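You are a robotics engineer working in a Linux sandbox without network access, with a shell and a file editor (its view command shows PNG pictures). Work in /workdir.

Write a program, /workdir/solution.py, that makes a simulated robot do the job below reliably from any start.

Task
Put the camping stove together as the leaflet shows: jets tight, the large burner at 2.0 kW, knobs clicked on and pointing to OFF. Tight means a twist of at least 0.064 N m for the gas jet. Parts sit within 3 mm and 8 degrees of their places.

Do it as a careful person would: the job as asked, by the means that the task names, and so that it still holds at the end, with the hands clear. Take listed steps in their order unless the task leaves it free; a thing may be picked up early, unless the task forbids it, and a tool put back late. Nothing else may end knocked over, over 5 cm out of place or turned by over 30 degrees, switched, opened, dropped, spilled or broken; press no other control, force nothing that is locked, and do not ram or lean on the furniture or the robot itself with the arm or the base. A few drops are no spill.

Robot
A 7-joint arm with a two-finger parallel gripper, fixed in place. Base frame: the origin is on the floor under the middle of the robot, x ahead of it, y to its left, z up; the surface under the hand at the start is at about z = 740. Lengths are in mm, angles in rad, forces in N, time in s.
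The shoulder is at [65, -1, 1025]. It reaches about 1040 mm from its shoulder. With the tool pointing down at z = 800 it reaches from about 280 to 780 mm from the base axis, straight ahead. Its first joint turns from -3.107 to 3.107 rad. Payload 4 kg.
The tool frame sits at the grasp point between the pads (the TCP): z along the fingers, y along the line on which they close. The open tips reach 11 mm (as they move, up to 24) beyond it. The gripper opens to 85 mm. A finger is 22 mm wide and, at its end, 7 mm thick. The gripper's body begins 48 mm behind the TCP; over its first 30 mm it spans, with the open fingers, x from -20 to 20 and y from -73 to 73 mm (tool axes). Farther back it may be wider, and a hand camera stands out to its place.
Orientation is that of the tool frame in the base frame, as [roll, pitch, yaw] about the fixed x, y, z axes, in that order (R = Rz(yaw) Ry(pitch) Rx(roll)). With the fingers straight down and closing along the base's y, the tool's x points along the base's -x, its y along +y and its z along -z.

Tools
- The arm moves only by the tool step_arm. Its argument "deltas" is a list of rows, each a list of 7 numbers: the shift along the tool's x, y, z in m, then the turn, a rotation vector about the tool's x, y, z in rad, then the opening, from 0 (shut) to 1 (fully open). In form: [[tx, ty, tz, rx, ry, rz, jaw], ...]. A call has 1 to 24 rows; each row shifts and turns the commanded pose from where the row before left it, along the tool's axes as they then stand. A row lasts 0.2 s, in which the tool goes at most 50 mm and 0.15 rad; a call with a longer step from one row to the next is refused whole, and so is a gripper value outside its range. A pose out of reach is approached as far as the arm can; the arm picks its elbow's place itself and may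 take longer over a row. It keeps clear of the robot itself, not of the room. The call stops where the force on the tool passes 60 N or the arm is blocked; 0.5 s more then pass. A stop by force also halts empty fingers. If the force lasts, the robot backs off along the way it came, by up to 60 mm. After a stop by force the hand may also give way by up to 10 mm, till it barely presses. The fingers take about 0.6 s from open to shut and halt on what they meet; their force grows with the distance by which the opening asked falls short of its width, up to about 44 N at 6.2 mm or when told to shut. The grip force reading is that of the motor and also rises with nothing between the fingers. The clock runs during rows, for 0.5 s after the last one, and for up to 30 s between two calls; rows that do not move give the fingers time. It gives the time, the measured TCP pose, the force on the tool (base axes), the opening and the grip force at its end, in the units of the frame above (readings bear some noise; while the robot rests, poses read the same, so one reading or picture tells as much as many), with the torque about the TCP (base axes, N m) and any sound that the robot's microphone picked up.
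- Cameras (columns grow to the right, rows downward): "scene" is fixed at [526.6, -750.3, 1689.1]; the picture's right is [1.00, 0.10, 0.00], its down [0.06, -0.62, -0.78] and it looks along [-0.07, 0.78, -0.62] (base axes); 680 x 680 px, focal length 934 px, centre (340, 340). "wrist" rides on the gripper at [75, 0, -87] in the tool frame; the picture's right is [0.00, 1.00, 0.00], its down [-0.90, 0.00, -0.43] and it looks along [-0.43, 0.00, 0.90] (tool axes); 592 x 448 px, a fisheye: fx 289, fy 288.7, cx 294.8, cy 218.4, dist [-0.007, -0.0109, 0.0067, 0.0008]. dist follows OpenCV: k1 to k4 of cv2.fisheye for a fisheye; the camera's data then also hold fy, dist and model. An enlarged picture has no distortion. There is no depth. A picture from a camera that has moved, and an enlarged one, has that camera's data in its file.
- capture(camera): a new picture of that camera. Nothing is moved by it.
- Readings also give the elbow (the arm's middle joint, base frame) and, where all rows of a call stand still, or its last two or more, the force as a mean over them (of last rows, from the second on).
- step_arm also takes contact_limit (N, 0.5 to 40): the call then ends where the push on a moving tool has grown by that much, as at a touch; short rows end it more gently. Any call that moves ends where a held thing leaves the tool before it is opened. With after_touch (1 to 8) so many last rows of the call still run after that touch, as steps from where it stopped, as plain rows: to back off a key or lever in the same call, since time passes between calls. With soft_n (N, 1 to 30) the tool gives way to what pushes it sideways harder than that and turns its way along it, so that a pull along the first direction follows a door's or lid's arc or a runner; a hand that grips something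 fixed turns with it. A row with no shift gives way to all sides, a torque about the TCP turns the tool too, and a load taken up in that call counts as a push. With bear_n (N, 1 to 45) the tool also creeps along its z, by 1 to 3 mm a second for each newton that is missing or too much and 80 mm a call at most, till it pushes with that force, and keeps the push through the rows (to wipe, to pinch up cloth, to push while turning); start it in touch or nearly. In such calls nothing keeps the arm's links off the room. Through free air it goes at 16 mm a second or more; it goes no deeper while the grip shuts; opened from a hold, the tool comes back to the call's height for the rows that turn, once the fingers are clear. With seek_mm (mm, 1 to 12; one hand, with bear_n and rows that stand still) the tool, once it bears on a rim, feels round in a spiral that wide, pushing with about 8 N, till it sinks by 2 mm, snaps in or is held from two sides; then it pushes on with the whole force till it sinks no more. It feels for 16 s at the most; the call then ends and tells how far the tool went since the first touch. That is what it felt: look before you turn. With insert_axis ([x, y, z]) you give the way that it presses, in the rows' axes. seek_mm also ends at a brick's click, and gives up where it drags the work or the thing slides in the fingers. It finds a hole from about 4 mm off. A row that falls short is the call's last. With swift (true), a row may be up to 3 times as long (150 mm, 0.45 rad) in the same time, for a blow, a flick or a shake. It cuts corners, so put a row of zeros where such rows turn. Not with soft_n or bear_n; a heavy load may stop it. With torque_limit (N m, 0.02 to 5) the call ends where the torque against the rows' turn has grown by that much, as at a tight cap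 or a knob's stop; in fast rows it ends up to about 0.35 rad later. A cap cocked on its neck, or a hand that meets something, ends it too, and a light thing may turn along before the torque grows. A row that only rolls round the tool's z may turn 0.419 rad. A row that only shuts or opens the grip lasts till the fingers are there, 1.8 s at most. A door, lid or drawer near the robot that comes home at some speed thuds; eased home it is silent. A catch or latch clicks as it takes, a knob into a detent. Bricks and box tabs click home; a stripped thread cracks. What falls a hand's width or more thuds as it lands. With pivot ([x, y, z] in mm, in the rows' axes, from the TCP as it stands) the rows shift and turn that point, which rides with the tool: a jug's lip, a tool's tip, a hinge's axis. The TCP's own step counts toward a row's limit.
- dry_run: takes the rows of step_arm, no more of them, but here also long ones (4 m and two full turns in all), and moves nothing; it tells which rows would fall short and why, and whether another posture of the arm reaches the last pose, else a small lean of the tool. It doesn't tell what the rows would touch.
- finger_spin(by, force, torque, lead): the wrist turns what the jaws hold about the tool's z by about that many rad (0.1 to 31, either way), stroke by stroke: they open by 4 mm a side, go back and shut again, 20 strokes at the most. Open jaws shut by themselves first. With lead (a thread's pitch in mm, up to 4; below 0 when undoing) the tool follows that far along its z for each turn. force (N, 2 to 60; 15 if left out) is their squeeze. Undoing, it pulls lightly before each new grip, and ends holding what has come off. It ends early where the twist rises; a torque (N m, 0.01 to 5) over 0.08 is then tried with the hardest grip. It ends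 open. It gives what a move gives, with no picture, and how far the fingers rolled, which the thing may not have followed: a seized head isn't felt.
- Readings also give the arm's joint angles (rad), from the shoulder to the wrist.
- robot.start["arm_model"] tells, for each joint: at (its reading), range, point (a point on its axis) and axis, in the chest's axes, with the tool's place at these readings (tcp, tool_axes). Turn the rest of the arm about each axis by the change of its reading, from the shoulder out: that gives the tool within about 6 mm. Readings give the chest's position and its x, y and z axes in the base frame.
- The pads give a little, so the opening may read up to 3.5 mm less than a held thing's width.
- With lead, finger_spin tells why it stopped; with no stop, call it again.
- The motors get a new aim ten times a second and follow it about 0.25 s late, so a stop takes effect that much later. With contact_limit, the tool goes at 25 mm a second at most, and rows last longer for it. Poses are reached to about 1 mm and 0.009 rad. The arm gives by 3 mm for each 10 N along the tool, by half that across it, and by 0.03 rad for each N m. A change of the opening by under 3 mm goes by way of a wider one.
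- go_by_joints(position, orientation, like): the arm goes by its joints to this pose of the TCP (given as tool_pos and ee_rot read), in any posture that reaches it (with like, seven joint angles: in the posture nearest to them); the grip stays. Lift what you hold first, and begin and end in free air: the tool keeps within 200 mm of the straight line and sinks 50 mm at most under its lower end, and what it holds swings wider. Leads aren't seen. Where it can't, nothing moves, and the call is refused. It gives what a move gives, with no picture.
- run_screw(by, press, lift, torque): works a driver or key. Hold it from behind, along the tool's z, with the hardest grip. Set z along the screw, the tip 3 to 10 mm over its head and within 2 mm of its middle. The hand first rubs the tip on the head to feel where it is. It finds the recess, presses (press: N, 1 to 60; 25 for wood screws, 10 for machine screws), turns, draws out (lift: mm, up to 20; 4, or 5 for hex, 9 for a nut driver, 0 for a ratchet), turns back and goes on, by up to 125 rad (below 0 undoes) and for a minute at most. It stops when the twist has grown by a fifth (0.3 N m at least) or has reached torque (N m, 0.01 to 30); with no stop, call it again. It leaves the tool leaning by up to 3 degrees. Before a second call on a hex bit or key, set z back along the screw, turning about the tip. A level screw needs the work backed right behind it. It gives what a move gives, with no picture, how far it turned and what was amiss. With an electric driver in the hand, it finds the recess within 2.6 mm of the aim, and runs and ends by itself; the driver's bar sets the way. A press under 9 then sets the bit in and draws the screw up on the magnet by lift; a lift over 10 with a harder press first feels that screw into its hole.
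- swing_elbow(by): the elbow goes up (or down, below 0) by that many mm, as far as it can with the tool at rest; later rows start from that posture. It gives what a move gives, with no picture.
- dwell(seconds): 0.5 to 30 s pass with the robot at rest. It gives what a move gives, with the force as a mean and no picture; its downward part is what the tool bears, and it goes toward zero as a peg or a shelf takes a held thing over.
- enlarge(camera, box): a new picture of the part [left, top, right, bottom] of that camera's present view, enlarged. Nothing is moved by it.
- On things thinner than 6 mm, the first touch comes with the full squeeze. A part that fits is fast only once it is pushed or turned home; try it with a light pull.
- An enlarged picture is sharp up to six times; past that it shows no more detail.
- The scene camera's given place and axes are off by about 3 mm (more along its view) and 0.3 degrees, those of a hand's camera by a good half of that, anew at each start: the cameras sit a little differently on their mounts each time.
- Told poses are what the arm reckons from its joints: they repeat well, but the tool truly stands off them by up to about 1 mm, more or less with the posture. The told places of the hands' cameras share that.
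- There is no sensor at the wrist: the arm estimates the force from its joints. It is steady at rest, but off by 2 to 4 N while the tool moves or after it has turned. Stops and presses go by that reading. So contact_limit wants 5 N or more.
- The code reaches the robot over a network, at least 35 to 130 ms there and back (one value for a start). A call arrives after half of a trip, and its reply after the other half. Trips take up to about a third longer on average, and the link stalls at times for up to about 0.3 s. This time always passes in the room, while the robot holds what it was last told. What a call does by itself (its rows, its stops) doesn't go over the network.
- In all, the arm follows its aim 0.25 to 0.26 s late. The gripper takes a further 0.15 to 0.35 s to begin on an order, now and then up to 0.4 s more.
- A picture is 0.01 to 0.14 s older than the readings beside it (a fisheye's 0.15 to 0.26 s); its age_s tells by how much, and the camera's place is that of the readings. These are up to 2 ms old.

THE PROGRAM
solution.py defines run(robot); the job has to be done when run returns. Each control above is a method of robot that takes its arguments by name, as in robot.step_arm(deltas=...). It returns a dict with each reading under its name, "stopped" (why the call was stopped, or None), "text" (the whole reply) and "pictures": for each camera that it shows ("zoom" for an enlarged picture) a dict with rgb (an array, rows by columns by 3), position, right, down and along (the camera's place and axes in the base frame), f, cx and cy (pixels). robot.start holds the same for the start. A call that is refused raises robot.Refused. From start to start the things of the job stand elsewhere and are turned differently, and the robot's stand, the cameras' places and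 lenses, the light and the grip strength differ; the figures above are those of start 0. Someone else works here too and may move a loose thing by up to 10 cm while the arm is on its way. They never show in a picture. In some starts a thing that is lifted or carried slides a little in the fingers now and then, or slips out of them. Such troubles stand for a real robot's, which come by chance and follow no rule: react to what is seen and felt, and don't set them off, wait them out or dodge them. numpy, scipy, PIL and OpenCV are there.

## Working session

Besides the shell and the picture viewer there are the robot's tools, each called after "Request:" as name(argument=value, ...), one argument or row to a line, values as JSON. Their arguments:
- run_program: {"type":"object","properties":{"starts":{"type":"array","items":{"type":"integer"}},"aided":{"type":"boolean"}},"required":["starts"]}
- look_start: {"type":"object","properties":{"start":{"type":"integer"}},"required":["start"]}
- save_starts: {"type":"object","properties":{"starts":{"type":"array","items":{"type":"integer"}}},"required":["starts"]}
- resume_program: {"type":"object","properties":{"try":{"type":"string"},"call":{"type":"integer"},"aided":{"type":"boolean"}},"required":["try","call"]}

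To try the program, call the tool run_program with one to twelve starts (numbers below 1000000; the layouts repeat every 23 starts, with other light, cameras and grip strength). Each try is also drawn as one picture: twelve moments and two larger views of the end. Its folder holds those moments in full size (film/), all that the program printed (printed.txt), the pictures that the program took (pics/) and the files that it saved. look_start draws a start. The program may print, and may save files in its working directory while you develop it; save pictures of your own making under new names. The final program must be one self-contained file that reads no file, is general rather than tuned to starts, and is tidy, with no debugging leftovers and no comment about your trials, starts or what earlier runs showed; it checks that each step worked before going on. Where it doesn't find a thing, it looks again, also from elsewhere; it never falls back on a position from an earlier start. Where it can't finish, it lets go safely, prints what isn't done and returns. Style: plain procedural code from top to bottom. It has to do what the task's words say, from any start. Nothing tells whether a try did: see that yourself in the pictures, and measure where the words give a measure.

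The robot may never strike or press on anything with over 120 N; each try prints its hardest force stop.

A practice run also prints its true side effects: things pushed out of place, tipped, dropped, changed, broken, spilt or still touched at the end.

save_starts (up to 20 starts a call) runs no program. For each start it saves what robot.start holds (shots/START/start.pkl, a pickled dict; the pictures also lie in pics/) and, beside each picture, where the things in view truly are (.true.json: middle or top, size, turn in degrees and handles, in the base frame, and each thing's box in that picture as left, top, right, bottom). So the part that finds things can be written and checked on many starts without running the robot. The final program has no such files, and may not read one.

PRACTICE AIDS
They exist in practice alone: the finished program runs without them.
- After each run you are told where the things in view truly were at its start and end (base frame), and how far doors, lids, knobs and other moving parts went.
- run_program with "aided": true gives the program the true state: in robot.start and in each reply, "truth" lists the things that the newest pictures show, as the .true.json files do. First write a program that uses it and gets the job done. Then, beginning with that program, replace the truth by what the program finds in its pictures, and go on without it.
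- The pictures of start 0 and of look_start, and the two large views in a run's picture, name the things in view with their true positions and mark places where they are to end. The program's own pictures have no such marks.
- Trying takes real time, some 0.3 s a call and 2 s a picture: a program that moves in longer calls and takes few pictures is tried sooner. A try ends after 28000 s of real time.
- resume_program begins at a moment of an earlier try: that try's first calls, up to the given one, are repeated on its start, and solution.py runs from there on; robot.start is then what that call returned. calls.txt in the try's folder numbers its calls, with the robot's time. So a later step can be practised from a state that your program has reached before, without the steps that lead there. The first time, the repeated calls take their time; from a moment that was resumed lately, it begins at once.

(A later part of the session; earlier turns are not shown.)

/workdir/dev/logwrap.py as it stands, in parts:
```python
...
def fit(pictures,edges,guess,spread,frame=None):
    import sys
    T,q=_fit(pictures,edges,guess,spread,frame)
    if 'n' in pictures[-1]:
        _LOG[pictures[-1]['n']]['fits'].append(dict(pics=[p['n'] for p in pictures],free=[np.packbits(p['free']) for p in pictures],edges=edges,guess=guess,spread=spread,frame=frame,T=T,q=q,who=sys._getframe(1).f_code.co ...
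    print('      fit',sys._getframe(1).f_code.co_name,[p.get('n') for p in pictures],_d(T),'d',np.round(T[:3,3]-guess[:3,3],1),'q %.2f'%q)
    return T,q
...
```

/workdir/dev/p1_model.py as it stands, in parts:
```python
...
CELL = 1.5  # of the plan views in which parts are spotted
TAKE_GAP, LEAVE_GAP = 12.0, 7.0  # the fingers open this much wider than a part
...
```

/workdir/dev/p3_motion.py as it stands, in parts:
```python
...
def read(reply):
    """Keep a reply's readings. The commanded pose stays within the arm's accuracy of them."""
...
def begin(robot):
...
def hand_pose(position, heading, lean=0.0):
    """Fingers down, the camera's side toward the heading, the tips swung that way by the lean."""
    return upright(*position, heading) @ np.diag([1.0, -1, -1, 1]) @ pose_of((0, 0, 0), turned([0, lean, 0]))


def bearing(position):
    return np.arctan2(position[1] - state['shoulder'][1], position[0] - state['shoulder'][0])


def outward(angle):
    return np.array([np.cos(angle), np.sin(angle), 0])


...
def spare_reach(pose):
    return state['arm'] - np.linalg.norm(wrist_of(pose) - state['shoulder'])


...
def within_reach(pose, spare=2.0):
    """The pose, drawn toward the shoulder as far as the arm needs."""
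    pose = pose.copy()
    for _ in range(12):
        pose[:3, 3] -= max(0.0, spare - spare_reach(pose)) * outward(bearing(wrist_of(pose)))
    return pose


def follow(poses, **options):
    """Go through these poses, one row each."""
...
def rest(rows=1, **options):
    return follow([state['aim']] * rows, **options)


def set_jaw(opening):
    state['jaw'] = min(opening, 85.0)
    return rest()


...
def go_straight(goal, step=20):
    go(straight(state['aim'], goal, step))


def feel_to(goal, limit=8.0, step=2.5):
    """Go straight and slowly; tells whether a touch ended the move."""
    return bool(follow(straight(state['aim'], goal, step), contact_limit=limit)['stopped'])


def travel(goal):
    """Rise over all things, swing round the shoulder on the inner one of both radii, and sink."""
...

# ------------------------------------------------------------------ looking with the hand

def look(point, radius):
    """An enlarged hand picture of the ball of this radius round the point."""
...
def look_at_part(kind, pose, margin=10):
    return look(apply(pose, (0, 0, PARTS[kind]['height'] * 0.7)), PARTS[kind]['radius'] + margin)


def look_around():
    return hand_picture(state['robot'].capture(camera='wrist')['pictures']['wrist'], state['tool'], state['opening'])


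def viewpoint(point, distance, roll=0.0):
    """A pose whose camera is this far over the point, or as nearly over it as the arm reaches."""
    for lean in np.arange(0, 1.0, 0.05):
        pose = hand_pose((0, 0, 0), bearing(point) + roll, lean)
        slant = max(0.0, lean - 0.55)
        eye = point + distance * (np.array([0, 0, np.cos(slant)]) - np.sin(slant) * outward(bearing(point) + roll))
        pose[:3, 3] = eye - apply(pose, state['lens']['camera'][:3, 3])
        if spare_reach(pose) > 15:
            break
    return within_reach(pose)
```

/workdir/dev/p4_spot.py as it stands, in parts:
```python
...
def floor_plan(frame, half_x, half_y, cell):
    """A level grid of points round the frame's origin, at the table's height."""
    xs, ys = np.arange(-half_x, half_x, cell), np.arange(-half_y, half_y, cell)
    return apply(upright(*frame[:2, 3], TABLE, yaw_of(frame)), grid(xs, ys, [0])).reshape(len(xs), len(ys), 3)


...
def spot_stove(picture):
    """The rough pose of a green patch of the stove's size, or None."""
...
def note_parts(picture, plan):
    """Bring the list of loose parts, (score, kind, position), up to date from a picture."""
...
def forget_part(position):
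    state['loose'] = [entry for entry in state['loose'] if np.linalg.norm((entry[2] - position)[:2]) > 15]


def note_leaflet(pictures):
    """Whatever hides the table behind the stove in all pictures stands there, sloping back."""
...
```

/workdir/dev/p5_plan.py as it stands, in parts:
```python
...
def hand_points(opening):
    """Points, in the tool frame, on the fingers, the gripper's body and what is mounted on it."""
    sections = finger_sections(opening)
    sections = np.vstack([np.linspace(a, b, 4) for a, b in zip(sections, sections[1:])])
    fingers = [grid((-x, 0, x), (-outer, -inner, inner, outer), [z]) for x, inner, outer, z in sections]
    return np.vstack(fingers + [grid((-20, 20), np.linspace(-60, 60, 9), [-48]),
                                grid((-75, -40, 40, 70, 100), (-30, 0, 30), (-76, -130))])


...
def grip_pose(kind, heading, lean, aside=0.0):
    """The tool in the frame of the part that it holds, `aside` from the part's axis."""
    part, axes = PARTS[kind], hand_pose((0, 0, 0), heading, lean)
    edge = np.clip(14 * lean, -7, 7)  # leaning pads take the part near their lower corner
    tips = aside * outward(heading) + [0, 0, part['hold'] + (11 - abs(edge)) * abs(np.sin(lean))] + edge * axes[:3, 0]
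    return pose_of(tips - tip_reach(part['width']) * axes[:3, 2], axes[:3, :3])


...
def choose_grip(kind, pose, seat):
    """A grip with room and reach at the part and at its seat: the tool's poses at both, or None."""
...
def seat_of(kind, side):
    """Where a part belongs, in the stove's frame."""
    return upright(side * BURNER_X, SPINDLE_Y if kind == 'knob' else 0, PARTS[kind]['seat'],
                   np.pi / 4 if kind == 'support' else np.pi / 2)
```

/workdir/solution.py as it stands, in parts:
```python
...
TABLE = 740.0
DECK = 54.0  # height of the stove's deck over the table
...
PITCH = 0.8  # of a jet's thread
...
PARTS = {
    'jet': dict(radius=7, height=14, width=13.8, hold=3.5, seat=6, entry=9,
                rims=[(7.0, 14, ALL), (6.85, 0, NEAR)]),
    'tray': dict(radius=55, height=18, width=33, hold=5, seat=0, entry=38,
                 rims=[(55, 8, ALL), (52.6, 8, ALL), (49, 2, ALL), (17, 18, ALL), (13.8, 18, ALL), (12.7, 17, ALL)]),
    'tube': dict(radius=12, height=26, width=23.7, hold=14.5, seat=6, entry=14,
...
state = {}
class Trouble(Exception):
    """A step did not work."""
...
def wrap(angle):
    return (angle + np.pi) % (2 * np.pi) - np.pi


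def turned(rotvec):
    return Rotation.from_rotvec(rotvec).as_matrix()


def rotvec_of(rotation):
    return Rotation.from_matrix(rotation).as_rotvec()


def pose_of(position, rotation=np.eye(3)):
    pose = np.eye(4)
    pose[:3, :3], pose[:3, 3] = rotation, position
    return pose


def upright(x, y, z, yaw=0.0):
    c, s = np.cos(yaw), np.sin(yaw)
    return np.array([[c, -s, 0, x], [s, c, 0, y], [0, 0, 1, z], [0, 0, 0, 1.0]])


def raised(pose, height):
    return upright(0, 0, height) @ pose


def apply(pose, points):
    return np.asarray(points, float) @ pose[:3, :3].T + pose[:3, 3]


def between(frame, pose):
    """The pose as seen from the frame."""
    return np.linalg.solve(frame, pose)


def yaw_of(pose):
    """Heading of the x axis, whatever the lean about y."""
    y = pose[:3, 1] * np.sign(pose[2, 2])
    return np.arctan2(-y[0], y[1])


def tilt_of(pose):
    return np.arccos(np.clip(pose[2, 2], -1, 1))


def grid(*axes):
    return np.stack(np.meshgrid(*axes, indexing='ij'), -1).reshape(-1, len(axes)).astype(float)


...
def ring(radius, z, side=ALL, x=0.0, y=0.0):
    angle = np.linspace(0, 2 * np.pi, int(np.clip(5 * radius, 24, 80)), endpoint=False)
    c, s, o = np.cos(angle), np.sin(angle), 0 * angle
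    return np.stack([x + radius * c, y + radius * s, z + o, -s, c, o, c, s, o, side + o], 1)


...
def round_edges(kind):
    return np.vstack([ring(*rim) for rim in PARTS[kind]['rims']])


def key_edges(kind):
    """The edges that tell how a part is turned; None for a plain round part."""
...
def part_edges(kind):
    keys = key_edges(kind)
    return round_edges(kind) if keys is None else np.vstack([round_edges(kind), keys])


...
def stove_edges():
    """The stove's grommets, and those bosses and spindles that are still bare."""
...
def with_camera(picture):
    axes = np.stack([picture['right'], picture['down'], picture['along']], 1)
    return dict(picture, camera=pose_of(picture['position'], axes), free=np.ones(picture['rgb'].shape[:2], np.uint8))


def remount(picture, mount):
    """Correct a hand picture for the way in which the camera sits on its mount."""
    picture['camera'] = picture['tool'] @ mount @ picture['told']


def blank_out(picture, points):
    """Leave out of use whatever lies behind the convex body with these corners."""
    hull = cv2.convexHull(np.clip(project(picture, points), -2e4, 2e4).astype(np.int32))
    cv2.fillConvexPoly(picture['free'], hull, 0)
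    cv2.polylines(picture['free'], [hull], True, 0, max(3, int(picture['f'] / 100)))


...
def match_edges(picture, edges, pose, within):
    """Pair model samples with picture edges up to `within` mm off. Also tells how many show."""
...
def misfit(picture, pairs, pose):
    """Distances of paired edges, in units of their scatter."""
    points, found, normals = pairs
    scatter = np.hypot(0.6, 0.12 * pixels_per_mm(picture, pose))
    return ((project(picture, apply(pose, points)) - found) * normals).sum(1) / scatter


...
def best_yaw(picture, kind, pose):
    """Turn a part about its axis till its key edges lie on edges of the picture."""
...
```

View /workdir/tmp/a.png

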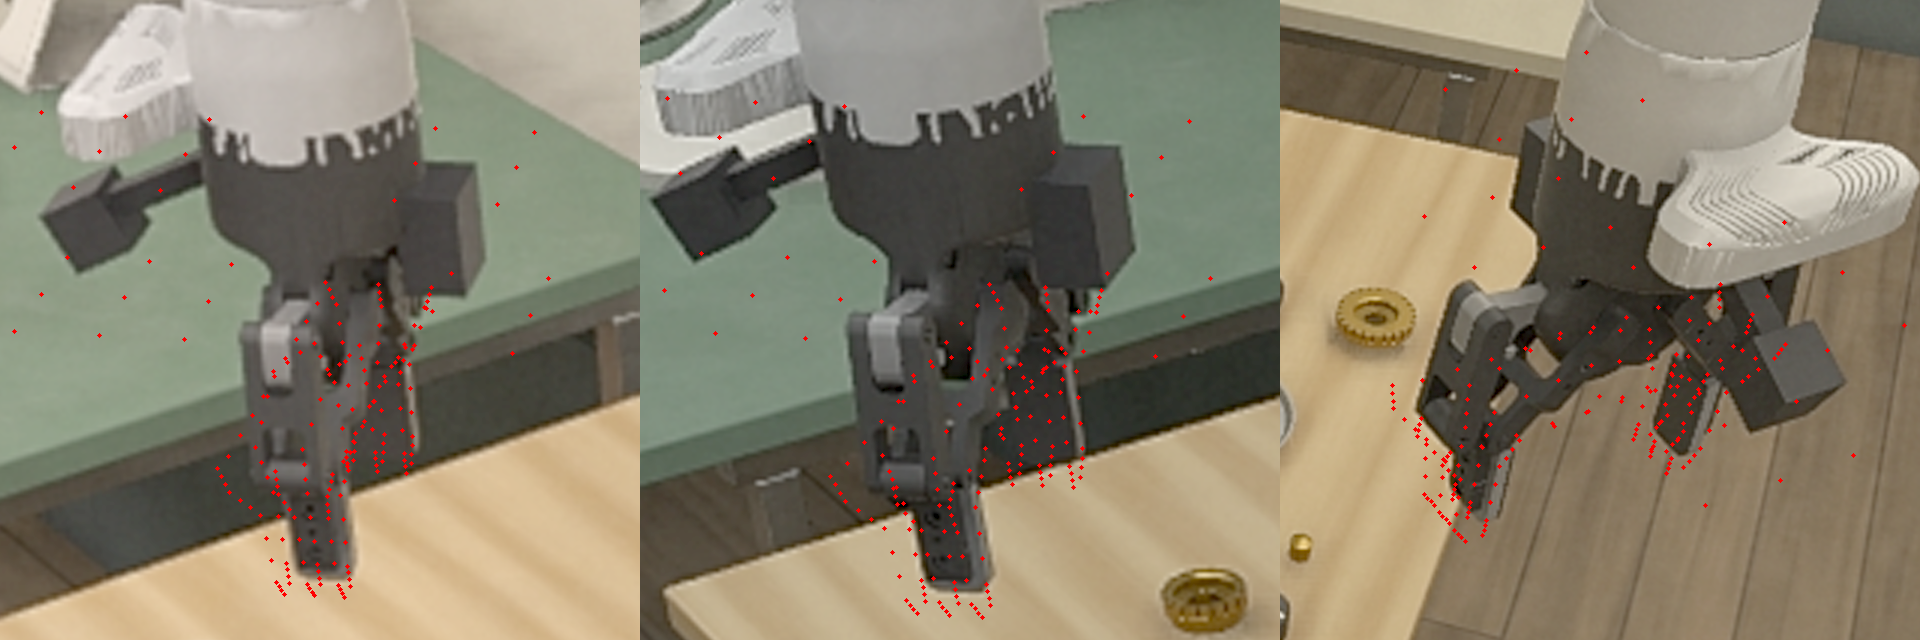

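```bash
cd /workdir && python3 - <<'EOF'
s=open('dev/p5_plan.py').read()
s=s.replace('''    return np.vstack(fingers + [grid((-20, 20), np.linspace(-60, 60, 9), [-48]),
                                grid((-75, -40, 40, 70, 100), (-30, 0, 30), (-76, -130))])
''','''    across = np.linspace(-1, 1, 7)
    return np.vstack(fingers + [grid((-20, 20), 60 * across, [-48]), grid((-62, -45, 62, 85), 22 * across, [-81]),
                                grid((-62, 103), 22 * across, (-105, -130)), grid((-48, 95), 45 * across, (-150, -180))])
''')
open('dev/p5_plan.py','w').write(s)
EOF
cat > dev/p6_measure.py <<'EOF'
# ------------------------------------------------------------------ measuring

def find_stove():
    """Spot the stove in the scene picture, else with the hand camera from several places."""
    pictures = [state['scene']]
    for angle in (None, 0.8, 0.0, -0.8, 1.6):
        if angle is not None:
            travel(hand_pose(state['shoulder'] + 400 * outward(angle) + (0, 0, 40), angle, 0.45))
            pictures = [look_around(), look_at_scene()]
        for picture in pictures:
            pose = spot_stove(picture)
            if pose is not None:
                state['stove'] = pose
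                return
    raise Trouble('the stove was not found')


def calibrate():
    """Fit the stove's pose and the hand camera's mount together, to views from all sides."""
    edges, pictures, pairs, spread = stove_edges(), [], [], (10, 10, 2, 0, 0, 0.02)
    for x, y, z, roll, lean in ((0, -30, 130, 1.9, 0), (-40, -50, 90, 0.9, 0.2), (0, -60, 100, 0, 0.55),
                                (40, -50, 90, -0.9, -0.1), (0, -30, 110, -1.9, 0)):
        position = apply(state['stove'], (x, y, z))
        travel(within_reach(hand_pose(position, bearing(position) + roll, lean), 10))
        picture = look(apply(state['stove'], (x, -20, 0)), 125)
        pose, quality = fit([picture], edges, state['stove'], spread)
        if quality > 0.45:
            pictures.append(picture)
            pairs.append(match_edges(picture, edges, pose, 0.4)[0])
            state['stove'], spread = upright(*pose[:2, 3], TABLE + DECK, yaw_of(pose)), (4, 4, 2, 0, 0, 0.01)
    if len(pictures) < 3:
        raise Trouble('the stove could not be measured')
    rough = state['stove']

    def unpack(values):
        values = values * (2, 2, 2, 0.004, 0.004, 0.004, 8, 8, 0.5, 0.05)
        return pose_of(values[:3], turned(values[3:6])), rough @ upright(*values[6:])

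    def residuals(values):
        mount, stove = unpack(values)
        for picture in pictures:
            remount(picture, mount)
        return np.concatenate([misfit(*each, stove) for each in zip(pictures, pairs)] + [values / 2] * 32)

    state['mount'], state['stove'] = unpack(least_squares(residuals, np.zeros(10), loss='soft_l1').x)


def survey(places=(-390, -130, 130, 390), y=-90):
    """Look over the table from these places along the stove, and note what lies there."""
    stove, pictures = state['stove'], []
    for x in sorted(places, reverse=bool(between(stove, state['tool'])[0, 3] > 0)):
        pose = hand_pose((0, 0, 0), yaw_of(stove) + (np.pi if x < 0 else 0), 0.2)
        pose[:3, 3] = apply(stove, (x, y, 330)) - apply(pose, state['lens']['camera'][:3, 3])
        travel(within_reach(pose, 20))
        pictures.append(look_around())
        note_parts(pictures[-1], floor_plan(stove @ upright(x, -50, 0), 330, 360, CELL))
    return pictures


def measure_part(kind, guess, spread, is_turn_known=True):
    """Look at a part that stands about at the guess. Gives its pose, or None if it is not there."""
    picture = look_at_part(kind, guess, 6 + 2.5 * spread[0])
    if not is_turn_known and key_edges(kind) is not None:
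        guess = best_yaw(picture, kind, fit([picture], round_edges(kind), guess, spread)[0])
        spread = np.minimum(spread, 1)
    spread = [*spread[:5], 0 if key_edges(kind) is None else 0.04]
    pose, quality = fit([picture], part_edges(kind), guess, spread)
    return pose if quality > 0.45 else None


def locate(kind, side):
    """Find a loose part of this kind and measure it from above."""
    searches = [((-500, -260, -10, 260, 500), -170), ((-390, -130, 130, 390), -30)]
    for _ in range(12):
        known = [entry for entry in state['loose'] if entry[1] == kind]
        if not known:
            if not searches:
                break
            survey(*searches.pop(0))
            continue
        position = max(known, key=lambda entry: min(entry[0], 0.7) + side * entry[2] @ state['stove'][:3, 0] / 1e4)[2]
        travel(viewpoint(position, 200 + PARTS[kind]['height']))
        note_parts(look_around(), floor_plan(pose_of(position), 240, 240, CELL))
        near = [there for _, other, there in state['loose'] if other == kind and np.linalg.norm(there - position) < 25]
        if near:
            forget_part(near[0])
            guess = upright(*near[0][:2], state['stove'][2, 3] - DECK)
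            pose = measure_part(kind, guess, (2, 2, 0.5, 0, 0, 0), is_turn_known=False)
            if pose is not None:
                return pose
    raise Trouble(f'no loose {kind} was found standing on the table')


def measure_stove(point, radius):
    """Measure the stove anew round this point of it, past the part in the fingers."""
    picture = look(apply(state['stove'], point), radius)
    if state['held'] not in (None, 'support'):
        part = PARTS[state['held']]
        outline = np.vstack([ring(part['radius'] + 1, z)[:, :3] for z in (0, part['height'])])
        blank_out(picture, apply(state['tool'] @ state['grip'], outline))
    edges = stove_edges()
    pose, quality = fit([picture], edges, state['stove'], (1.5, 1.5, 0.5, 0, 0, 0.003), state['stove'] @ upright(*point))
    if quality > 0.3:
        state['stove'] = pose
    return quality > 0.3


def measure_grip():
    """Measure how the part sits in the fingers now: it may have slid or tipped between the pads."""
    kind, tool = state['held'], state['tool']
    guess = tool @ state['grip']
    picture, frame = look_at_part(kind, guess, 10), pose_of(apply(tool, (0, 0, 15)), tool[:3, :3])
    twist = 0 if key_edges(kind) is None else 0.01
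    pose, quality = fit([picture], part_edges(kind), guess, (0.4, 0.4, 0.3, 0.005, 0.01, twist), frame)
    slid, better = fit([picture], part_edges(kind), guess, (3, 0.5, 3, 0.01, 0.1, 3 * twist), frame)
    if better > quality + 0.07:
        pose, quality = slid, better
    if quality < 0.35:
        raise Trouble(f'the {kind} does not sit in the fingers')
    state['grip'] = between(tool, pose)


EOF
cat > dev/p7_job.py <<'EOF'
# ------------------------------------------------------------------ handling a part

def is_holding():
    return abs(state['opening'] - PARTS[state['held']]['width']) < 3


def pick(kind, pose, tool):
    """Take the part that stands at this pose, with the tool at that one."""
    part, grip = PARTS[kind], between(tool, pose)
    rise = part['height'] - part['hold'] + 14
    state['jaw'] = part['width'] + TAKE_GAP
    travel(raised(tool, rise))
    pose = measure_part(kind, pose, (1.5, 1.5, 0.5, 0, 0, 0))
    if pose is None:
        raise Trouble(f'the {kind} is no longer where it was seen')
    tool = pose @ np.linalg.inv(grip)
    follow([raised(tool, rise - 6)])
    if sink_to(tool, 4) > 2:
        raise Trouble(f'the fingers met something beside the {kind}')
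    set_jaw(0)
    state['held'] = kind
    pose = measure_part(kind, pose, (1, 1, 0.3, 0.005, 0.005, 0)) if is_holding() else None
    if pose is None:
        release()
        raise Trouble(f'the fingers missed the {kind}')
    state['grip'] = between(state['tool'], pose)
    go_straight(raised(state['aim'], rise), 10)


def release():
    part = PARTS[state['held']]
    state['held'] = None
    set_jaw(part['width'] + LEAVE_GAP)
    go_straight(within_reach(raised(state['aim'], part['height'] - part['hold'] + 22)), 12)


def sink_to(goal, step):
    """Feel down to the goal, and on after a touch that gives way. Gives the height that is left."""
    left = np.inf
    while True:
        touched = feel_to(goal, 7, step)
        before, left = left, state['tool'][2, 3] - goal[2, 3]
        if not touched or left < 2.5 or before - left < 1:
            return left


def tool_for(place, planned):
    """The tool's pose that brings the held part to this place, headed about as planned."""
    turn = wrap(yaw_of(planned) - yaw_of(place @ np.linalg.inv(state['grip'])))
    symmetry = {'tray': 2 * np.pi, 'knob': 2 * np.pi, 'support': np.pi / 2}.get(state['held'])
    if symmetry:
        turn = symmetry * round(turn / symmetry)
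    return place @ upright(0, 0, 0, turn) @ np.linalg.inv(state['grip'])


def line_up(goal):
    """Go to the goal, and correct the aim till the held part's underside is well over its place."""
    go_straight(goal, 10)
    for _ in range(3):
        error = ((goal - state['tool']) @ state['grip'])[:2, 3]
        print('   line_up', error.round(2))
        if np.linalg.norm(error) < 0.35:
            break
        follow([upright(*error, 0) @ state['aim']] * 2)


def put_on(kind, side, planned):
    """Carry the held part over its seat, measure both, and slide it on."""
    part, seat = PARTS[kind], seat_of(kind, side)
    below = [pose for _, at, pose in state['fitted'] if at == side]
    if kind.endswith(('crown', 'cap')):
        seat[:2, 3] += 0.6 * (below[-1][:2, 3] - seat[:2, 3])
    for miss in ((0, 0), (0, 0), (1.2, 0), (-1.2, 0), (0, 1.2), (0, -1.2)):
        hover = raised(tool_for(state['stove'] @ seat, planned), part['entry'] + 22)
        hover[:3, 3] -= 14 * outward(yaw_of(hover))
        approach(within_reach(hover))
        if not is_holding():
            raise Trouble(f'the {kind} slipped out of the fingers')
        measure_grip()
        if not measure_stove(seat[:3, 3] * (1, 1, 0), {'knob': 30, 'tray': 110, 'support': 110}.get(kind, 75)):
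            raise Trouble('the stove is not where it was')
        goal = tool_for(upright(*apply(upright(0, 0, 0, yaw_of(planned)), (*miss, 0))) @ state['stove'] @ seat, planned)
        line_up(raised(goal, part['entry'] + 4))
        height = sink_to(raised(goal, -1.5), 1.8) - 1.5
        print('   height', round(height, 1), 'error', ((goal - state['tool']) @ state['grip'])[:2, 3].round(2))
        if height < part['entry'] - 3:
            return goal
        go_straight(raised(state['aim'], 8), 4)
    raise Trouble(f'the {kind} does not go on')


def tighten_jet(side):
    part = PARTS['jet']
    centre = apply(state['stove'] @ seat_of('jet', side), (0, 0, 0))
    for lean in np.arange(0, 0.3, 0.01):
        tool = pose_of(centre + (0, 0, 3)) @ grip_pose('jet', bearing(centre), lean)
        if spare_reach(tool) > 4:
            break
    go_straight(within_reach(raised(tool, 16)))
    if sink_to(tool, 3) > 2:
        raise Trouble('the fingers do not get round the jet')
    for _ in range(3):
        reply = read(state['robot'].finger_spin(by=26, torque=0.11, lead=PITCH))
        if reply['stopped']:
            break
    state['jaw'] = state['opening']
    go_straight(within_reach(raised(state['aim'], 32)), 12)
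    go_straight(within_reach(raised(tool, 32)))


def press_knob(goal):
    down = goal[:3, :3].T @ (0, 0, -1)
    for force in (12, 20, 30):
        reply = rest(6, bear_n=force, insert_axis=down.tolist())
        print('   press', force, state['tool'][2, 3] - goal[2, 3], reply['wrist_force'])
        if 'click' in reply['text']:
            break


def install(kind, side):
    for _ in range(3):
        try:
            pose = locate(kind, side)
            taking, leaving = choose_grip(kind, pose, state['stove'] @ seat_of(kind, side))
            try:
                pick(kind, pose, taking)
            except Trouble:
                state['loose'].append((0.45, kind, np.array([*pose[:2, 3], TABLE])))
                raise
            goal = put_on(kind, side, leaving)
            if kind == 'knob':
                press_knob(goal)
            guess = goal @ state['grip']
            release()
            if kind == 'jet':
                tighten_jet(side)
            pose = measure_part(kind, guess, (1, 1, 1.5, 0.02, 0.02, 0))
            if pose is None:
                raise Trouble(f'the {kind} is not on its seat')
            print('   SEATED', kind, side, (between(state['stove'], pose) - seat_of(kind, side))[:3, 3].round(2), round(np.degrees(tilt_of(pose)), 1))
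            state['fitted'].append((kind, side, between(state['stove'], pose)))
            return
        except Trouble as trouble:
            print('TROUBLE', trouble)
            if state['held']:
                raise
    raise Trouble('gave up')


def run(robot):
    begin(robot)
    jobs = [(kind, side) for kind in ('jet', 'tray', 'tube') for side in (-1, 1)]
    jobs += [('large crown', -1), ('small crown', 1), ('large cap', -1), ('small cap', 1)]
    jobs += [(kind, side) for kind in ('support', 'knob') for side in (-1, 1)]
    try:
        find_stove()
        calibrate()
        print('mount', state['mount'][:3, 3], rotvec_of(state['mount'][:3, :3]), state['stove'][:3, 3])
        note_leaflet(survey())
        print([(round(float(s), 2), k, p[:2].round().tolist()) for s, k, p in state['loose']], len(state['leaflet']))
        for kind, side in jobs:
            print('==', kind, side)
            install(kind, side)
    except Trouble as trouble:
        print('STOP', trouble)
    travel(viewpoint(apply(state['stove'], (0, -100, 0)), 300))
    look_around()
EOF
python3 - <<'EOF'
s=open('dev/p3_motion.py').read()
s=s.replace('''def viewpoint(''','''def look_at_scene():
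    return with_camera(state['robot'].capture(camera='scene')['pictures']['scene'])


def viewpoint(''')
s=s.replace('''# ------------------------------------------------------------------ looking with the hand''','''def approach(goal):
    """Go straight to a goal close by, else over all things."""
    if np.linalg.norm(goal[:2, 3] - state['aim'][:2, 3]) < 30:
        go_straight(goal, 12)
    else:
        travel(goal)


# ------------------------------------------------------------------ looking with the hand''')
open('dev/p3_motion.py','w').write(s)
EOF
cat > dev/build.sh <<'EOF'
#!/bin/bash
cd /workdir; cat dev/p[0-9]_*.py dev/logwrap.py > solution.py; python3 -m pyflakes solution.py 2>/dev/null | grep -v redefinition; python3 -c "import solution"
EOF
chmod +x dev/build.sh; dev/build.sh
```

```text
(no output)
```

Request:
run_program(
  starts=[0],
  aided=true,
)

```text
start 0: the program ran to its end; ended at 673 s after 349 calls; force stops 0; side effects: none; picture: runs/010_start0/film.png
truly, at the start (base frame, mm): stove body middle [390.0, 450.0, 786.0], turned -44.0 degrees; drip tray middle [74.0, 555.0, 749.0], turned -12.0 degrees; mixing tube middle [-86.0, 620.0, 753.0], turned -157.0 degrees; large burner crown middle [543.0, 12.0, 748.0], turned 48.0 degrees; large burner cap middle [-45.0, 757.0, 748.0], turned -75.0 degrees; pan support middle [210.0, 681.0, 775.0], turned -25.0 degrees; drip tray middle [468.0, 161.0, 749.0], turned -137.0 degrees; mixing tube middle [172.0, 443.0, 753.0], turned -9.0 degrees; small burner crown middle [76.0, 731.0, 748.0], turned 161.0 degrees; small burner cap middle [735.0, 132.0, 748.0], turned -120.0 degrees; pan support middle [690.0, 292.0, 775.0], turned -118.0 degrees; gas jet middle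 [281.0, 285.0, 747.0], turned -87.0 degrees; control knob middle [197.0, 369.0, 750.0], turned 116.0 degrees; gas jet middle [310.0, 227.0, 747.0], turned -103.0 degrees; control knob middle [350.0, 262.0, 750.0], turned -118.0 degrees
truly, at the end (base frame, mm): stove body middle [389.0, 449.0, 786.0], turned -44.0 degrees; drip tray middle [337.0, 521.0, 803.0], turned -44.0 degrees; mixing tube middle [337.0, 522.0, 813.0], turned 149.0 degrees; large burner crown middle [337.0, 522.0, 828.0], turned 115.0 degrees; large burner cap middle [336.0, 521.0, 838.0], turned -98.0 degrees; pan support middle [336.0, 522.0, 829.0], turned -44.0 degrees; drip tray middle [462.0, 398.0, 803.0], turned -44.0 degrees; small burner crown middle [463.0, 398.0, 828.0], turned 86.0 degrees; small burner cap middle [463.0, 398.0, 838.0], turned -94.0 degrees; pan support middle [463.0, 398.0, 829.0], turned -134.0 degrees; control knob middle [267.0, 450.0, 806.0], turned -44.0 degrees; control knob middle [393.0, 327.0, 806.0], turned -44.0 degrees
```

```bash
cd /workdir && cut -c1-190 runs/010_start0/printed.txt | sed 's/^ *//' | grep -v "^$" | head -190
```

```text
fit calibrate [0] 402.14 460.48 795.80 yaw -44.4 tilt 0.0 d [  3.  -11.6   1.8] q 0.78
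fit calibrate [1] 401.76 459.51 795.70 yaw -44.3 tilt 0.0 d [-0.4 -1.   1.7] q 0.83
fit calibrate [2] 400.42 459.75 794.17 yaw -44.4 tilt 0.0 d [-1.3  0.2  0.2] q 0.84
fit calibrate [3] 401.19 461.12 795.87 yaw -44.4 tilt 0.0 d [0.8 1.4 1.9] q 0.80
fit calibrate [4] 400.75 461.62 795.62 yaw -44.4 tilt 0.0 d [-0.4  0.5  1.6] q 0.78
mount [0.38830602 0.0986352  1.84702349] [ 0.00069694  0.00409306 -0.00553233] [401.30072864 461.02946321 793.75179791]
[(1.0, 'knob', [354.0, 264.0]), (0.99, 'tube', [175.0, 444.0]), (0.99, 'tube', [-84.0, 621.0]), (0.98, 'jet', [314.0, 227.0]), (0.97, 'small crown', [77.0, 734.0]), (0.97, 'jet', [284.0, 286
== jet -1
fit measure_part [10] 282.05 286.74 739.74 yaw -0.0 tilt 0.0 d [-0.1  0.6 -0. ] q 1.00
fit measure_part [11] 282.57 287.19 739.41 yaw -0.0 tilt 0.0 d [ 0.5  0.4 -0.3] q 0.96
fit measure_part [12] 282.47 287.97 739.32 yaw 0.0 tilt 0.0 d [-0.1  0.8 -0.1] q 0.78
fit measure_grip [13] 332.98 509.14 831.29 yaw 15.8 tilt 0.2 d [ 0.1 -0.6  0.1] q 0.91
fit measure_grip [13] 332.85 508.81 830.73 yaw 15.8 tilt 0.5 d [-0.1 -0.9 -0.5] q 0.88
fit measure_stove [14] 401.05 461.22 793.69 yaw -44.1 tilt 0.0 d [-0.3  0.2 -0.1] q 0.89
line_up [-0.03  0.25]
height 2.4 error [-0.45 -0.7 ]
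t 131.4 [337.1, 521.2, 827.4] F [1.8, -0.7, 2.5] o 21.6 ['fingers rolled: 15.882', 'strokes: 6']
t 157.3 [336.9, 521.5, 827.4] F [1.9, 0.5, 1.0] o 21.6 ['fingers rolled: 2.496', 'strokes: 3', 'stopped: the twist at the wrist rose to the torque asked for']
fit measure_part [15] 338.41 523.01 799.84 yaw 15.9 tilt 0.3 d [0.6 0.6 0.2] q 0.88
SEATED jet -1 [0.02 0.82 0.15] 0.3
== jet 1
fit measure_part [17] 311.88 228.29 739.63 yaw -0.0 tilt 0.0 d [-0.3  0.6 -0.1] q 1.00
fit measure_part [18] 312.65 228.67 739.36 yaw -0.0 tilt 0.0 d [ 0.8  0.4 -0.3] q 0.98
fit measure_part [19] 312.66 229.09 739.27 yaw 0.0 tilt 0.0 d [ 0.   0.4 -0.1] q 0.82
fit measure_grip [20] 454.48 390.69 830.73 yaw 6.0 tilt 0.4 d [-0.1  0.1 -0.1] q 0.79
fit measure_grip [20] 454.20 390.40 829.56 yaw 6.0 tilt 3.9 d [-0.4 -0.1 -1.3] q 0.85
fit measure_stove [21] 400.58 460.49 793.77 yaw -44.0 tilt 0.0 d [-0.5 -0.7  0.1] q 0.88
line_up [ 0.57 -0.36]
line_up [-0.33 -0.56]
line_up [-0.53  0.44]
t 191.8 [464.6, 399.5, 830.0] F [1.7, 0.6, -0.1] o 13.7 ['stopped in row 9']
height 2.2 error [-0.51 -0.45]
t 261.7 [463.0, 398.1, 827.2] F [2.7, 0.2, 0.6] o 21.6 ['fingers rolled: 15.882', 'strokes: 6']
t 288.0 [462.8, 398.3, 826.7] F [1.7, -1.4, 0.9] o 21.6 ['fingers rolled: 2.513', 'strokes: 3', 'stopped: the twist at the wrist rose to the torque asked for']
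fit measure_part [22] 464.52 399.65 799.71 yaw 5.6 tilt 0.3 d [ 0.7  0.3 -0.1] q 0.96
SEATED jet 1 [ 0.26  0.69 -0.06] 0.3
== tray -1
fit measure_part [24] 74.92 556.42 738.31 yaw -0.0 tilt 0.0 d [ 0.6  0.4 -1.5] q 0.91
fit measure_part [24] 74.93 556.43 738.30 yaw 78.1 tilt 0.0 d [ 0.  0. -0.] q 0.92
fit measure_part [25] 75.37 555.26 738.49 yaw 78.0 tilt 0.0 d [ 0.4 -1.2  0.2] q 0.91
fit measure_part [26] 75.86 555.64 739.08 yaw 78.1 tilt 0.2 d [0.5 0.4 0.6] q 0.86
fit measure_grip [27] 328.51 510.49 853.26 yaw 46.4 tilt 0.1 d [-0.4  0.3 -0. ] q 0.85
fit measure_grip [27] 328.51 510.49 853.26 yaw 46.4 tilt 0.1 d [-0.4  0.3 -0. ] q 0.85
fit measure_stove [28] 400.79 460.76 793.99 yaw -44.1 tilt 0.0 d [0.2 0.3 0.2] q 0.82
line_up [ 0.86 -0.7 ]
line_up [-0.04  0.3 ]
height -0.5 error [-0.34  0.6 ]
fit measure_part [29] 338.36 521.81 792.40 yaw 45.9 tilt 0.2 d [ 0.8 -0.2 -1.6] q 0.89
SEATED tray -1 [ 0.69  0.45 -1.59] 0.2
== tray 1
fit measure_part [31] 469.50 162.23 738.28 yaw -0.0 tilt 0.0 d [-0.1  0.2 -1.7] q 0.93
fit measure_part [31] 469.51 162.22 738.26 yaw -46.3 tilt 0.0 d [ 0. -0. -0.] q 0.94
fit measure_part [32] 468.92 161.77 738.61 yaw -46.6 tilt 0.0 d [-0.6 -0.4  0.3] q 0.86
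fit measure_part [33] 469.31 162.73 738.61 yaw -46.5 tilt 0.2 d [0.4 1.  0. ] q 0.86
fit measure_grip [34] 462.81 385.64 853.12 yaw 45.4 tilt 0.2 d [ 1.7 -0.2  0.2] q 0.87
fit measure_grip [34] 462.81 385.65 853.14 yaw 45.4 tilt 0.2 d [ 1.7 -0.2  0.2] q 0.87
fit measure_stove [35] 400.33 459.84 793.59 yaw -44.1 tilt 0.0 d [-0.5 -0.9 -0.4] q 0.86
line_up [-0.39  0.32]
line_up [-0.39  0.42]
line_up [ 0.51 -0.28]
height -0.5 error [-0.03 -0.02]
fit measure_part [36] 463.86 399.07 792.61 yaw 45.8 tilt 0.2 d [ 0.3  0.5 -1. ] q 0.84
SEATED tray 1 [-0.08  0.55 -0.99] 0.2
== tube -1
fit measure_part [38] -84.58 621.18 739.53 yaw -0.0 tilt 0.0 d [-0.2 -0.  -0.1] q 0.98
fit measure_part [39] -84.25 619.84 739.36 yaw -0.0 tilt 0.0 d [ 0.3 -1.3 -0.2] q 0.99
fit measure_part [40] -83.92 620.95 739.58 yaw 0.0 tilt 0.2 d [0.3 1.1 0.2] q 0.86
fit measure_grip [41] 327.53 512.65 835.68 yaw -54.0 tilt 0.2 d [-0.3  1.2 -0.1] q 0.97
fit measure_grip [41] 327.55 512.67 835.72 yaw -54.0 tilt 0.2 d [-0.3  1.2 -0.1] q 0.97
fit measure_stove [42] 400.71 460.98 793.77 yaw -44.1 tilt 0.0 d [0.4 1.1 0.2] q 0.82
line_up [-0.49 -0.6 ]
line_up [ 0.41 -0.3 ]
line_up [-0.89  0.8 ]
height -0.4 error [-0.63 -0.66]
fit measure_part [43] 338.12 522.79 799.04 yaw -54.1 tilt 0.6 d [ 0.6  0.5 -0.7] q 0.92
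SEATED tube -1 [ 0.04  0.8  -0.73] 0.6
== tube 1
fit measure_part [45] 173.70 444.03 739.42 yaw -0.0 tilt 0.0 d [ 0.4  0.5 -0.4] q 0.99
fit measure_part [46] 173.83 443.96 739.46 yaw -0.0 tilt 0.0 d [ 0.1 -0.1  0. ] q 1.00
fit measure_part [47] 174.47 443.71 739.43 yaw -0.0 tilt 0.4 d [ 0.6 -0.3 -0. ] q 0.97
fit measure_grip [48] 451.62 394.07 835.10 yaw -34.0 tilt 0.3 d [-0.7  0.5  0.1] q 0.93
fit measure_grip [48] 451.60 394.06 835.06 yaw -34.0 tilt 0.3 d [-0.8  0.5  0. ] q 0.93
fit measure_stove [49] 400.41 460.40 793.75 yaw -44.1 tilt 0.0 d [-0.3 -0.6 -0. ] q 0.86
line_up [-0.54  0.27]
line_up [-0.44  0.17]
line_up [ 0.76 -0.73]
height -0.1 error [-0.2 -0.2]
fit measure_part [50] 463.90 398.99 799.10 yaw -34.1 tilt 0.4 d [ 0.3 -0.1 -0.7] q 0.90
SEATED tube 1 [ 0.33  0.11 -0.65] 0.4
== large crown -1
fit measure_part [52] 544.60 12.84 740.27 yaw -0.0 tilt 0.0 d [-0.  -0.7  0.5] q 0.95
fit measure_part [53] 544.42 12.47 739.76 yaw -0.0 tilt 0.0 d [-0.2 -0.4 -0.5] q 0.96
fit measure_part [54] 544.47 13.83 739.65 yaw -0.0 tilt 0.3 d [ 0.   1.4 -0.1] q 0.93
fit measure_grip [55] 333.12 508.72 852.92 yaw 66.0 tilt 0.4 d [ 1.3 -0.6 -0. ] q 0.94
fit measure_grip [55] 333.13 508.69 852.90 yaw 66.0 tilt 0.5 d [ 1.3 -0.6 -0.1] q 0.94
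fit measure_stove [56] 400.92 460.84 793.88 yaw -44.1 tilt 0.0 d [0.5 0.4 0.1] q 0.82
line_up [-0.29 -0.18]
height 0.0 error [-0.09 -0.08]
fit measure_part [57] 337.89 522.65 819.55 yaw 66.0 tilt 0.1 d [-0.2  0.2 -0.3] q 0.96
SEATED large crown -1 [-0.27  0.52 -0.33] 0.1
== small crown 1
fit measure_part [59] 76.75 732.85 740.24 yaw -0.0 tilt 0.0 d [-0.3  0.1  0.4] q 0.89
fit measure_part [60] 76.88 732.63 739.76 yaw -0.0 tilt 0.0 d [ 0.1 -0.2 -0.5] q 0.97
fit measure_part [61] 77.71 733.09 740.18 yaw 0.0 tilt 0.0 d [0.8 0.5 0.4] q 0.94
fit measure_grip [62] 454.34 390.93 852.96 yaw -74.0 tilt 0.1 d [-0.5  1.5 -0.1] q 0.86
fit measure_grip [62] 454.35 390.95 852.98 yaw -74.0 tilt 0.1 d [-0.5  1.5 -0.1] q 0.86
fit measure_stove [63] 400.41 460.17 794.17 yaw -44.1 tilt 0.0 d [-0.5 -0.7  0.3] q 0.88
line_up [0.01 0.25]
height -0.2 error [-0.39 -0.55]
fit measure_part [64] 464.45 399.47 819.57 yaw -74.2 tilt 0.3 d [ 0.7  0.6 -0.6] q 0.98
SEATED small crown 1 [ 0.23  1.   -0.6 ] 0.3
== large cap -1
fit measure_part [66] -44.00 757.94 739.79 yaw -0.0 tilt 0.0 d [-1.1 -0.3 -0.4] q 1.00
fit measure_part [67] -43.50 757.79 738.56 yaw -0.0 tilt 0.0 d [ 0.5 -0.1 -1.2] q 0.83
fit measure_part [68] -43.49 757.94 739.53 yaw 0.0 tilt 0.4 d [0.  0.2 1. ] q 0.80
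fit measure_grip [69] 334.63 508.74 857.82 yaw -23.9 tilt 0.3 d [0.2 0.4 0.3] q 0.80
fit measure_grip [69] 334.68 508.86 858.01 yaw -23.9 tilt 0.4 d [0.2 0.6 0.5] q 0.83
fit measure_stove [70] 401.08 461.02 793.86 yaw -44.1 tilt 0.0 d [ 0.7  0.8 -0.3] q 0.87
line_up [-0.03 -0.01]
height -0.5 error [-0.03  0.09]
fit measure_part [71] 337.49 522.93 829.63 yaw -24.1 tilt 0.4 d [-0.5  0.3 -0.2] q 0.88
SEATED large cap -1 [-0.75  0.17 -0.23] 0.4
== small cap 1
fit measure_part [73] 736.21 133.45 740.01 yaw -0.0 tilt 0.0 d [0.3 0.2 0.2] q 1.00
fit measure_part [74] 735.78 132.71 738.82 yaw -0.0 tilt 0.0 d [-0.4 -0.7 -1.2] q 0.89
fit measure_part [75] 735.97 133.52 739.67 yaw 0.0 tilt 0.4 d [0.2 0.8 0.8] q 0.88
fit measure_grip [76] 452.84 391.87 858.30 yaw 25.8 tilt 0.5 d [ 0.3 -0.1  0. ] q 0.88
fit measure_grip [76] 452.88 391.92 858.36 yaw 25.8 tilt 0.4 d [ 0.4 -0.1  0.1] q 0.88
fit measure_stove [77] 400.56 460.51 793.77 yaw -44.1 tilt 0.0 d [-0.5 -0.5 -0.1] q 0.83
line_up [-0.17  0.51]
line_up [ 0.23 -0.39]
line_up [ 0.23 -0.39]
height -0.6 error [-0.47  0.01]
fit measure_part [78] 464.64 399.29 829.63 yaw 25.8 tilt 0.1 d [ 0.4 -0.3 -0.1] q 0.87
SEATED small cap 1 [ 0.61  0.67 -0.14] 0.1
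== support -1
fit measure_part [80] 211.29 682.78 739.78 yaw -0.0 tilt 0.0 d [ 0.7 -0.5  0. ] q 0.90
fit measure_part [80] 211.27 682.76 739.79 yaw -70.4 tilt 0.0 d [-0. -0.  0.] q 0.86
fit measure_part [81] 211.45 681.69 738.65 yaw -69.7 tilt 0.0 d [ 0.2 -1.1 -1.1] q 0.80
fit measure_part [82] 211.96 682.15 739.50 yaw -69.3 tilt 0.1 d [0.5 0.5 0.8] q 0.77
fit measure_grip [83] 337.36 507.15 823.67 yaw -88.7 tilt 0.0 d [-0.5 -0.3  0.2] q 0.77
fit measure_grip [83] 337.36 507.14 823.70 yaw -88.7 tilt 0.0 d [-0.5 -0.3  0.2] q 0.77
fit measure_stove [84] 400.94 460.57 793.73 yaw -44.1 tilt 0.0 d [ 0.4  0.1 -0. ] q 0.49
line_up [-0.55 -0.24]
line_up [-0.55 -0.14]
line_up [ 0.55 -0.04]
height -0.3 error [-0.09 -0.68]
fit measure_part [85] 337.80 522.68 793.64 yaw -89.1 tilt 0.5 d [ 0.   0.8 -0.1] q 0.75
SEATED support -1 [-0.56  0.61 -0.09] 0.5
== support 1
fit measure_part [87] 691.73 292.78 739.61 yaw -0.0 tilt 0.0 d [-0.7 -0.9 -0.1] q 0.93
fit measure_part [87] 691.73 292.78 739.60 yaw 17.7 tilt 0.0 d [ 0.  0. -0.] q 0.80
fit measure_part [88] 691.54 292.43 739.53 yaw 17.7 tilt 0.0 d [-0.2 -0.3 -0.1] q 0.78
fit measure_part [89] 691.23 293.45 739.78 yaw 18.1 tilt 0.2 d [-0.3  1.   0.3] q 0.79
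fit measure_grip [90] 449.59 399.00 823.49 yaw 1.2 tilt 0.3 d [-0.5 -0.3 -0. ] q 0.75
fit measure_grip [90] 449.60 399.00 823.47 yaw 1.1 tilt 0.3 d [-0.5 -0.3 -0.1] q 0.74
fit measure_stove [91] 400.66 460.54 793.69 yaw -44.1 tilt 0.0 d [-0.3 -0.  -0. ] q 0.51
line_up [-0.09  0.47]
line_up [0.01 0.37]
line_up [ 0.21 -0.73]
height -0.1 error [-0.15 -0.13]
fit measure_part [92] 464.33 399.83 793.27 yaw 1.0 tilt 0.5 d [ 0.5  0.6 -0.4] q 0.73
SEATED support 1 [-0.03  0.78 -0.42] 0.5
== knob -1
fit measure_part [94] 197.85 370.72 739.20 yaw -0.0 tilt 0.0 d [-1.   0.7 -0.5] q 0.99
fit measure_part [94] 197.85 370.72 739.11 yaw -154.0 tilt 0.0 d [-0.  -0.  -0.1] q 0.99
fit measure_part [95] 198.62 369.79 739.41 yaw -153.8 tilt 0.0 d [ 0.8 -0.9  0.3] q 0.95
fit measure_part [96] 198.76 369.56 739.52 yaw -153.7 tilt 0.1 d [ 0.1 -0.2  0.1] q 0.92
fit measure_grip [97] 255.45 444.62 830.08 yaw 46.0 tilt 0.4 d [0.1 0.2 0. ] q 0.26
fit measure_grip [97] 256.99 446.64 829.29 yaw 46.1 tilt 0.2 d [ 1.7  2.2 -0.7] q 0.91
fit measure_stove [98] 400.97 461.64 794.34 yaw -44.1 tilt 0.0 d [0.3 1.1 0.6] q 0.82
line_up [-0.03  0.47]
line_up [ 0.27 -0.63]
line_up [0.07 0.57]
t 615.7 [268.0, 450.7, 831.6] F [-0.8, -0.2, -0.6] o 34.1 ['stopped in row 9']
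height -0.2 error [ 0.37 -0.13]
t 619.2 [267.5, 450.1, 822.0] F [-2.2, -3.9, 11.8] o 34.1 ['heard: snap']
press 12 -1.2430301167418065 [-2.2, -3.9, 11.8]
press 20 -1.2430301167418065 [-2.9, -4.2, 18.5]
press 30 -1.543030116741761 [-4.5, -7.1, 29.6]
fit measure_part [99] 268.05 451.72 795.26 yaw 46.4 tilt 0.0 d [-0.8 -0.2 -1.1] q 0.90
SEATED knob -1 [-0.47 -0.7  -1.07] 0.0
== knob 1
fit measure_part [102] 351.53 263.99 739.41 yaw -0.0 tilt 0.0 d [-1.1 -0.1 -0.9] q 0.99
fit measure_part [102] 351.53 264.00 739.26 yaw -27.9 tilt 0.0 d [-0.   0.  -0.1] q 0.99
fit measure_part [103] 352.00 263.74 739.10 yaw -28.1 tilt 0.0 d [ 0.5 -0.3 -0.2] q 0.92
fit measure_part [104] 351.97 264.35 739.19 yaw -28.4 tilt 0.0 d [-0.   0.6  0.1] q 0.92
fit measure_grip [105] 392.89 315.54 831.45 yaw 45.9 tilt 0.2 d [ 1.7 -0.6  0.1] q 0.81
fit measure_grip [105] 392.91 315.53 831.46 yaw 45.9 tilt 0.3 d [ 1.7 -0.6  0.1] q 0.80
fit measure_stove [106] 400.51 460.57 794.64 yaw -44.1 tilt 0.0 d [-0.5 -1.1  0.3] q 0.88
```

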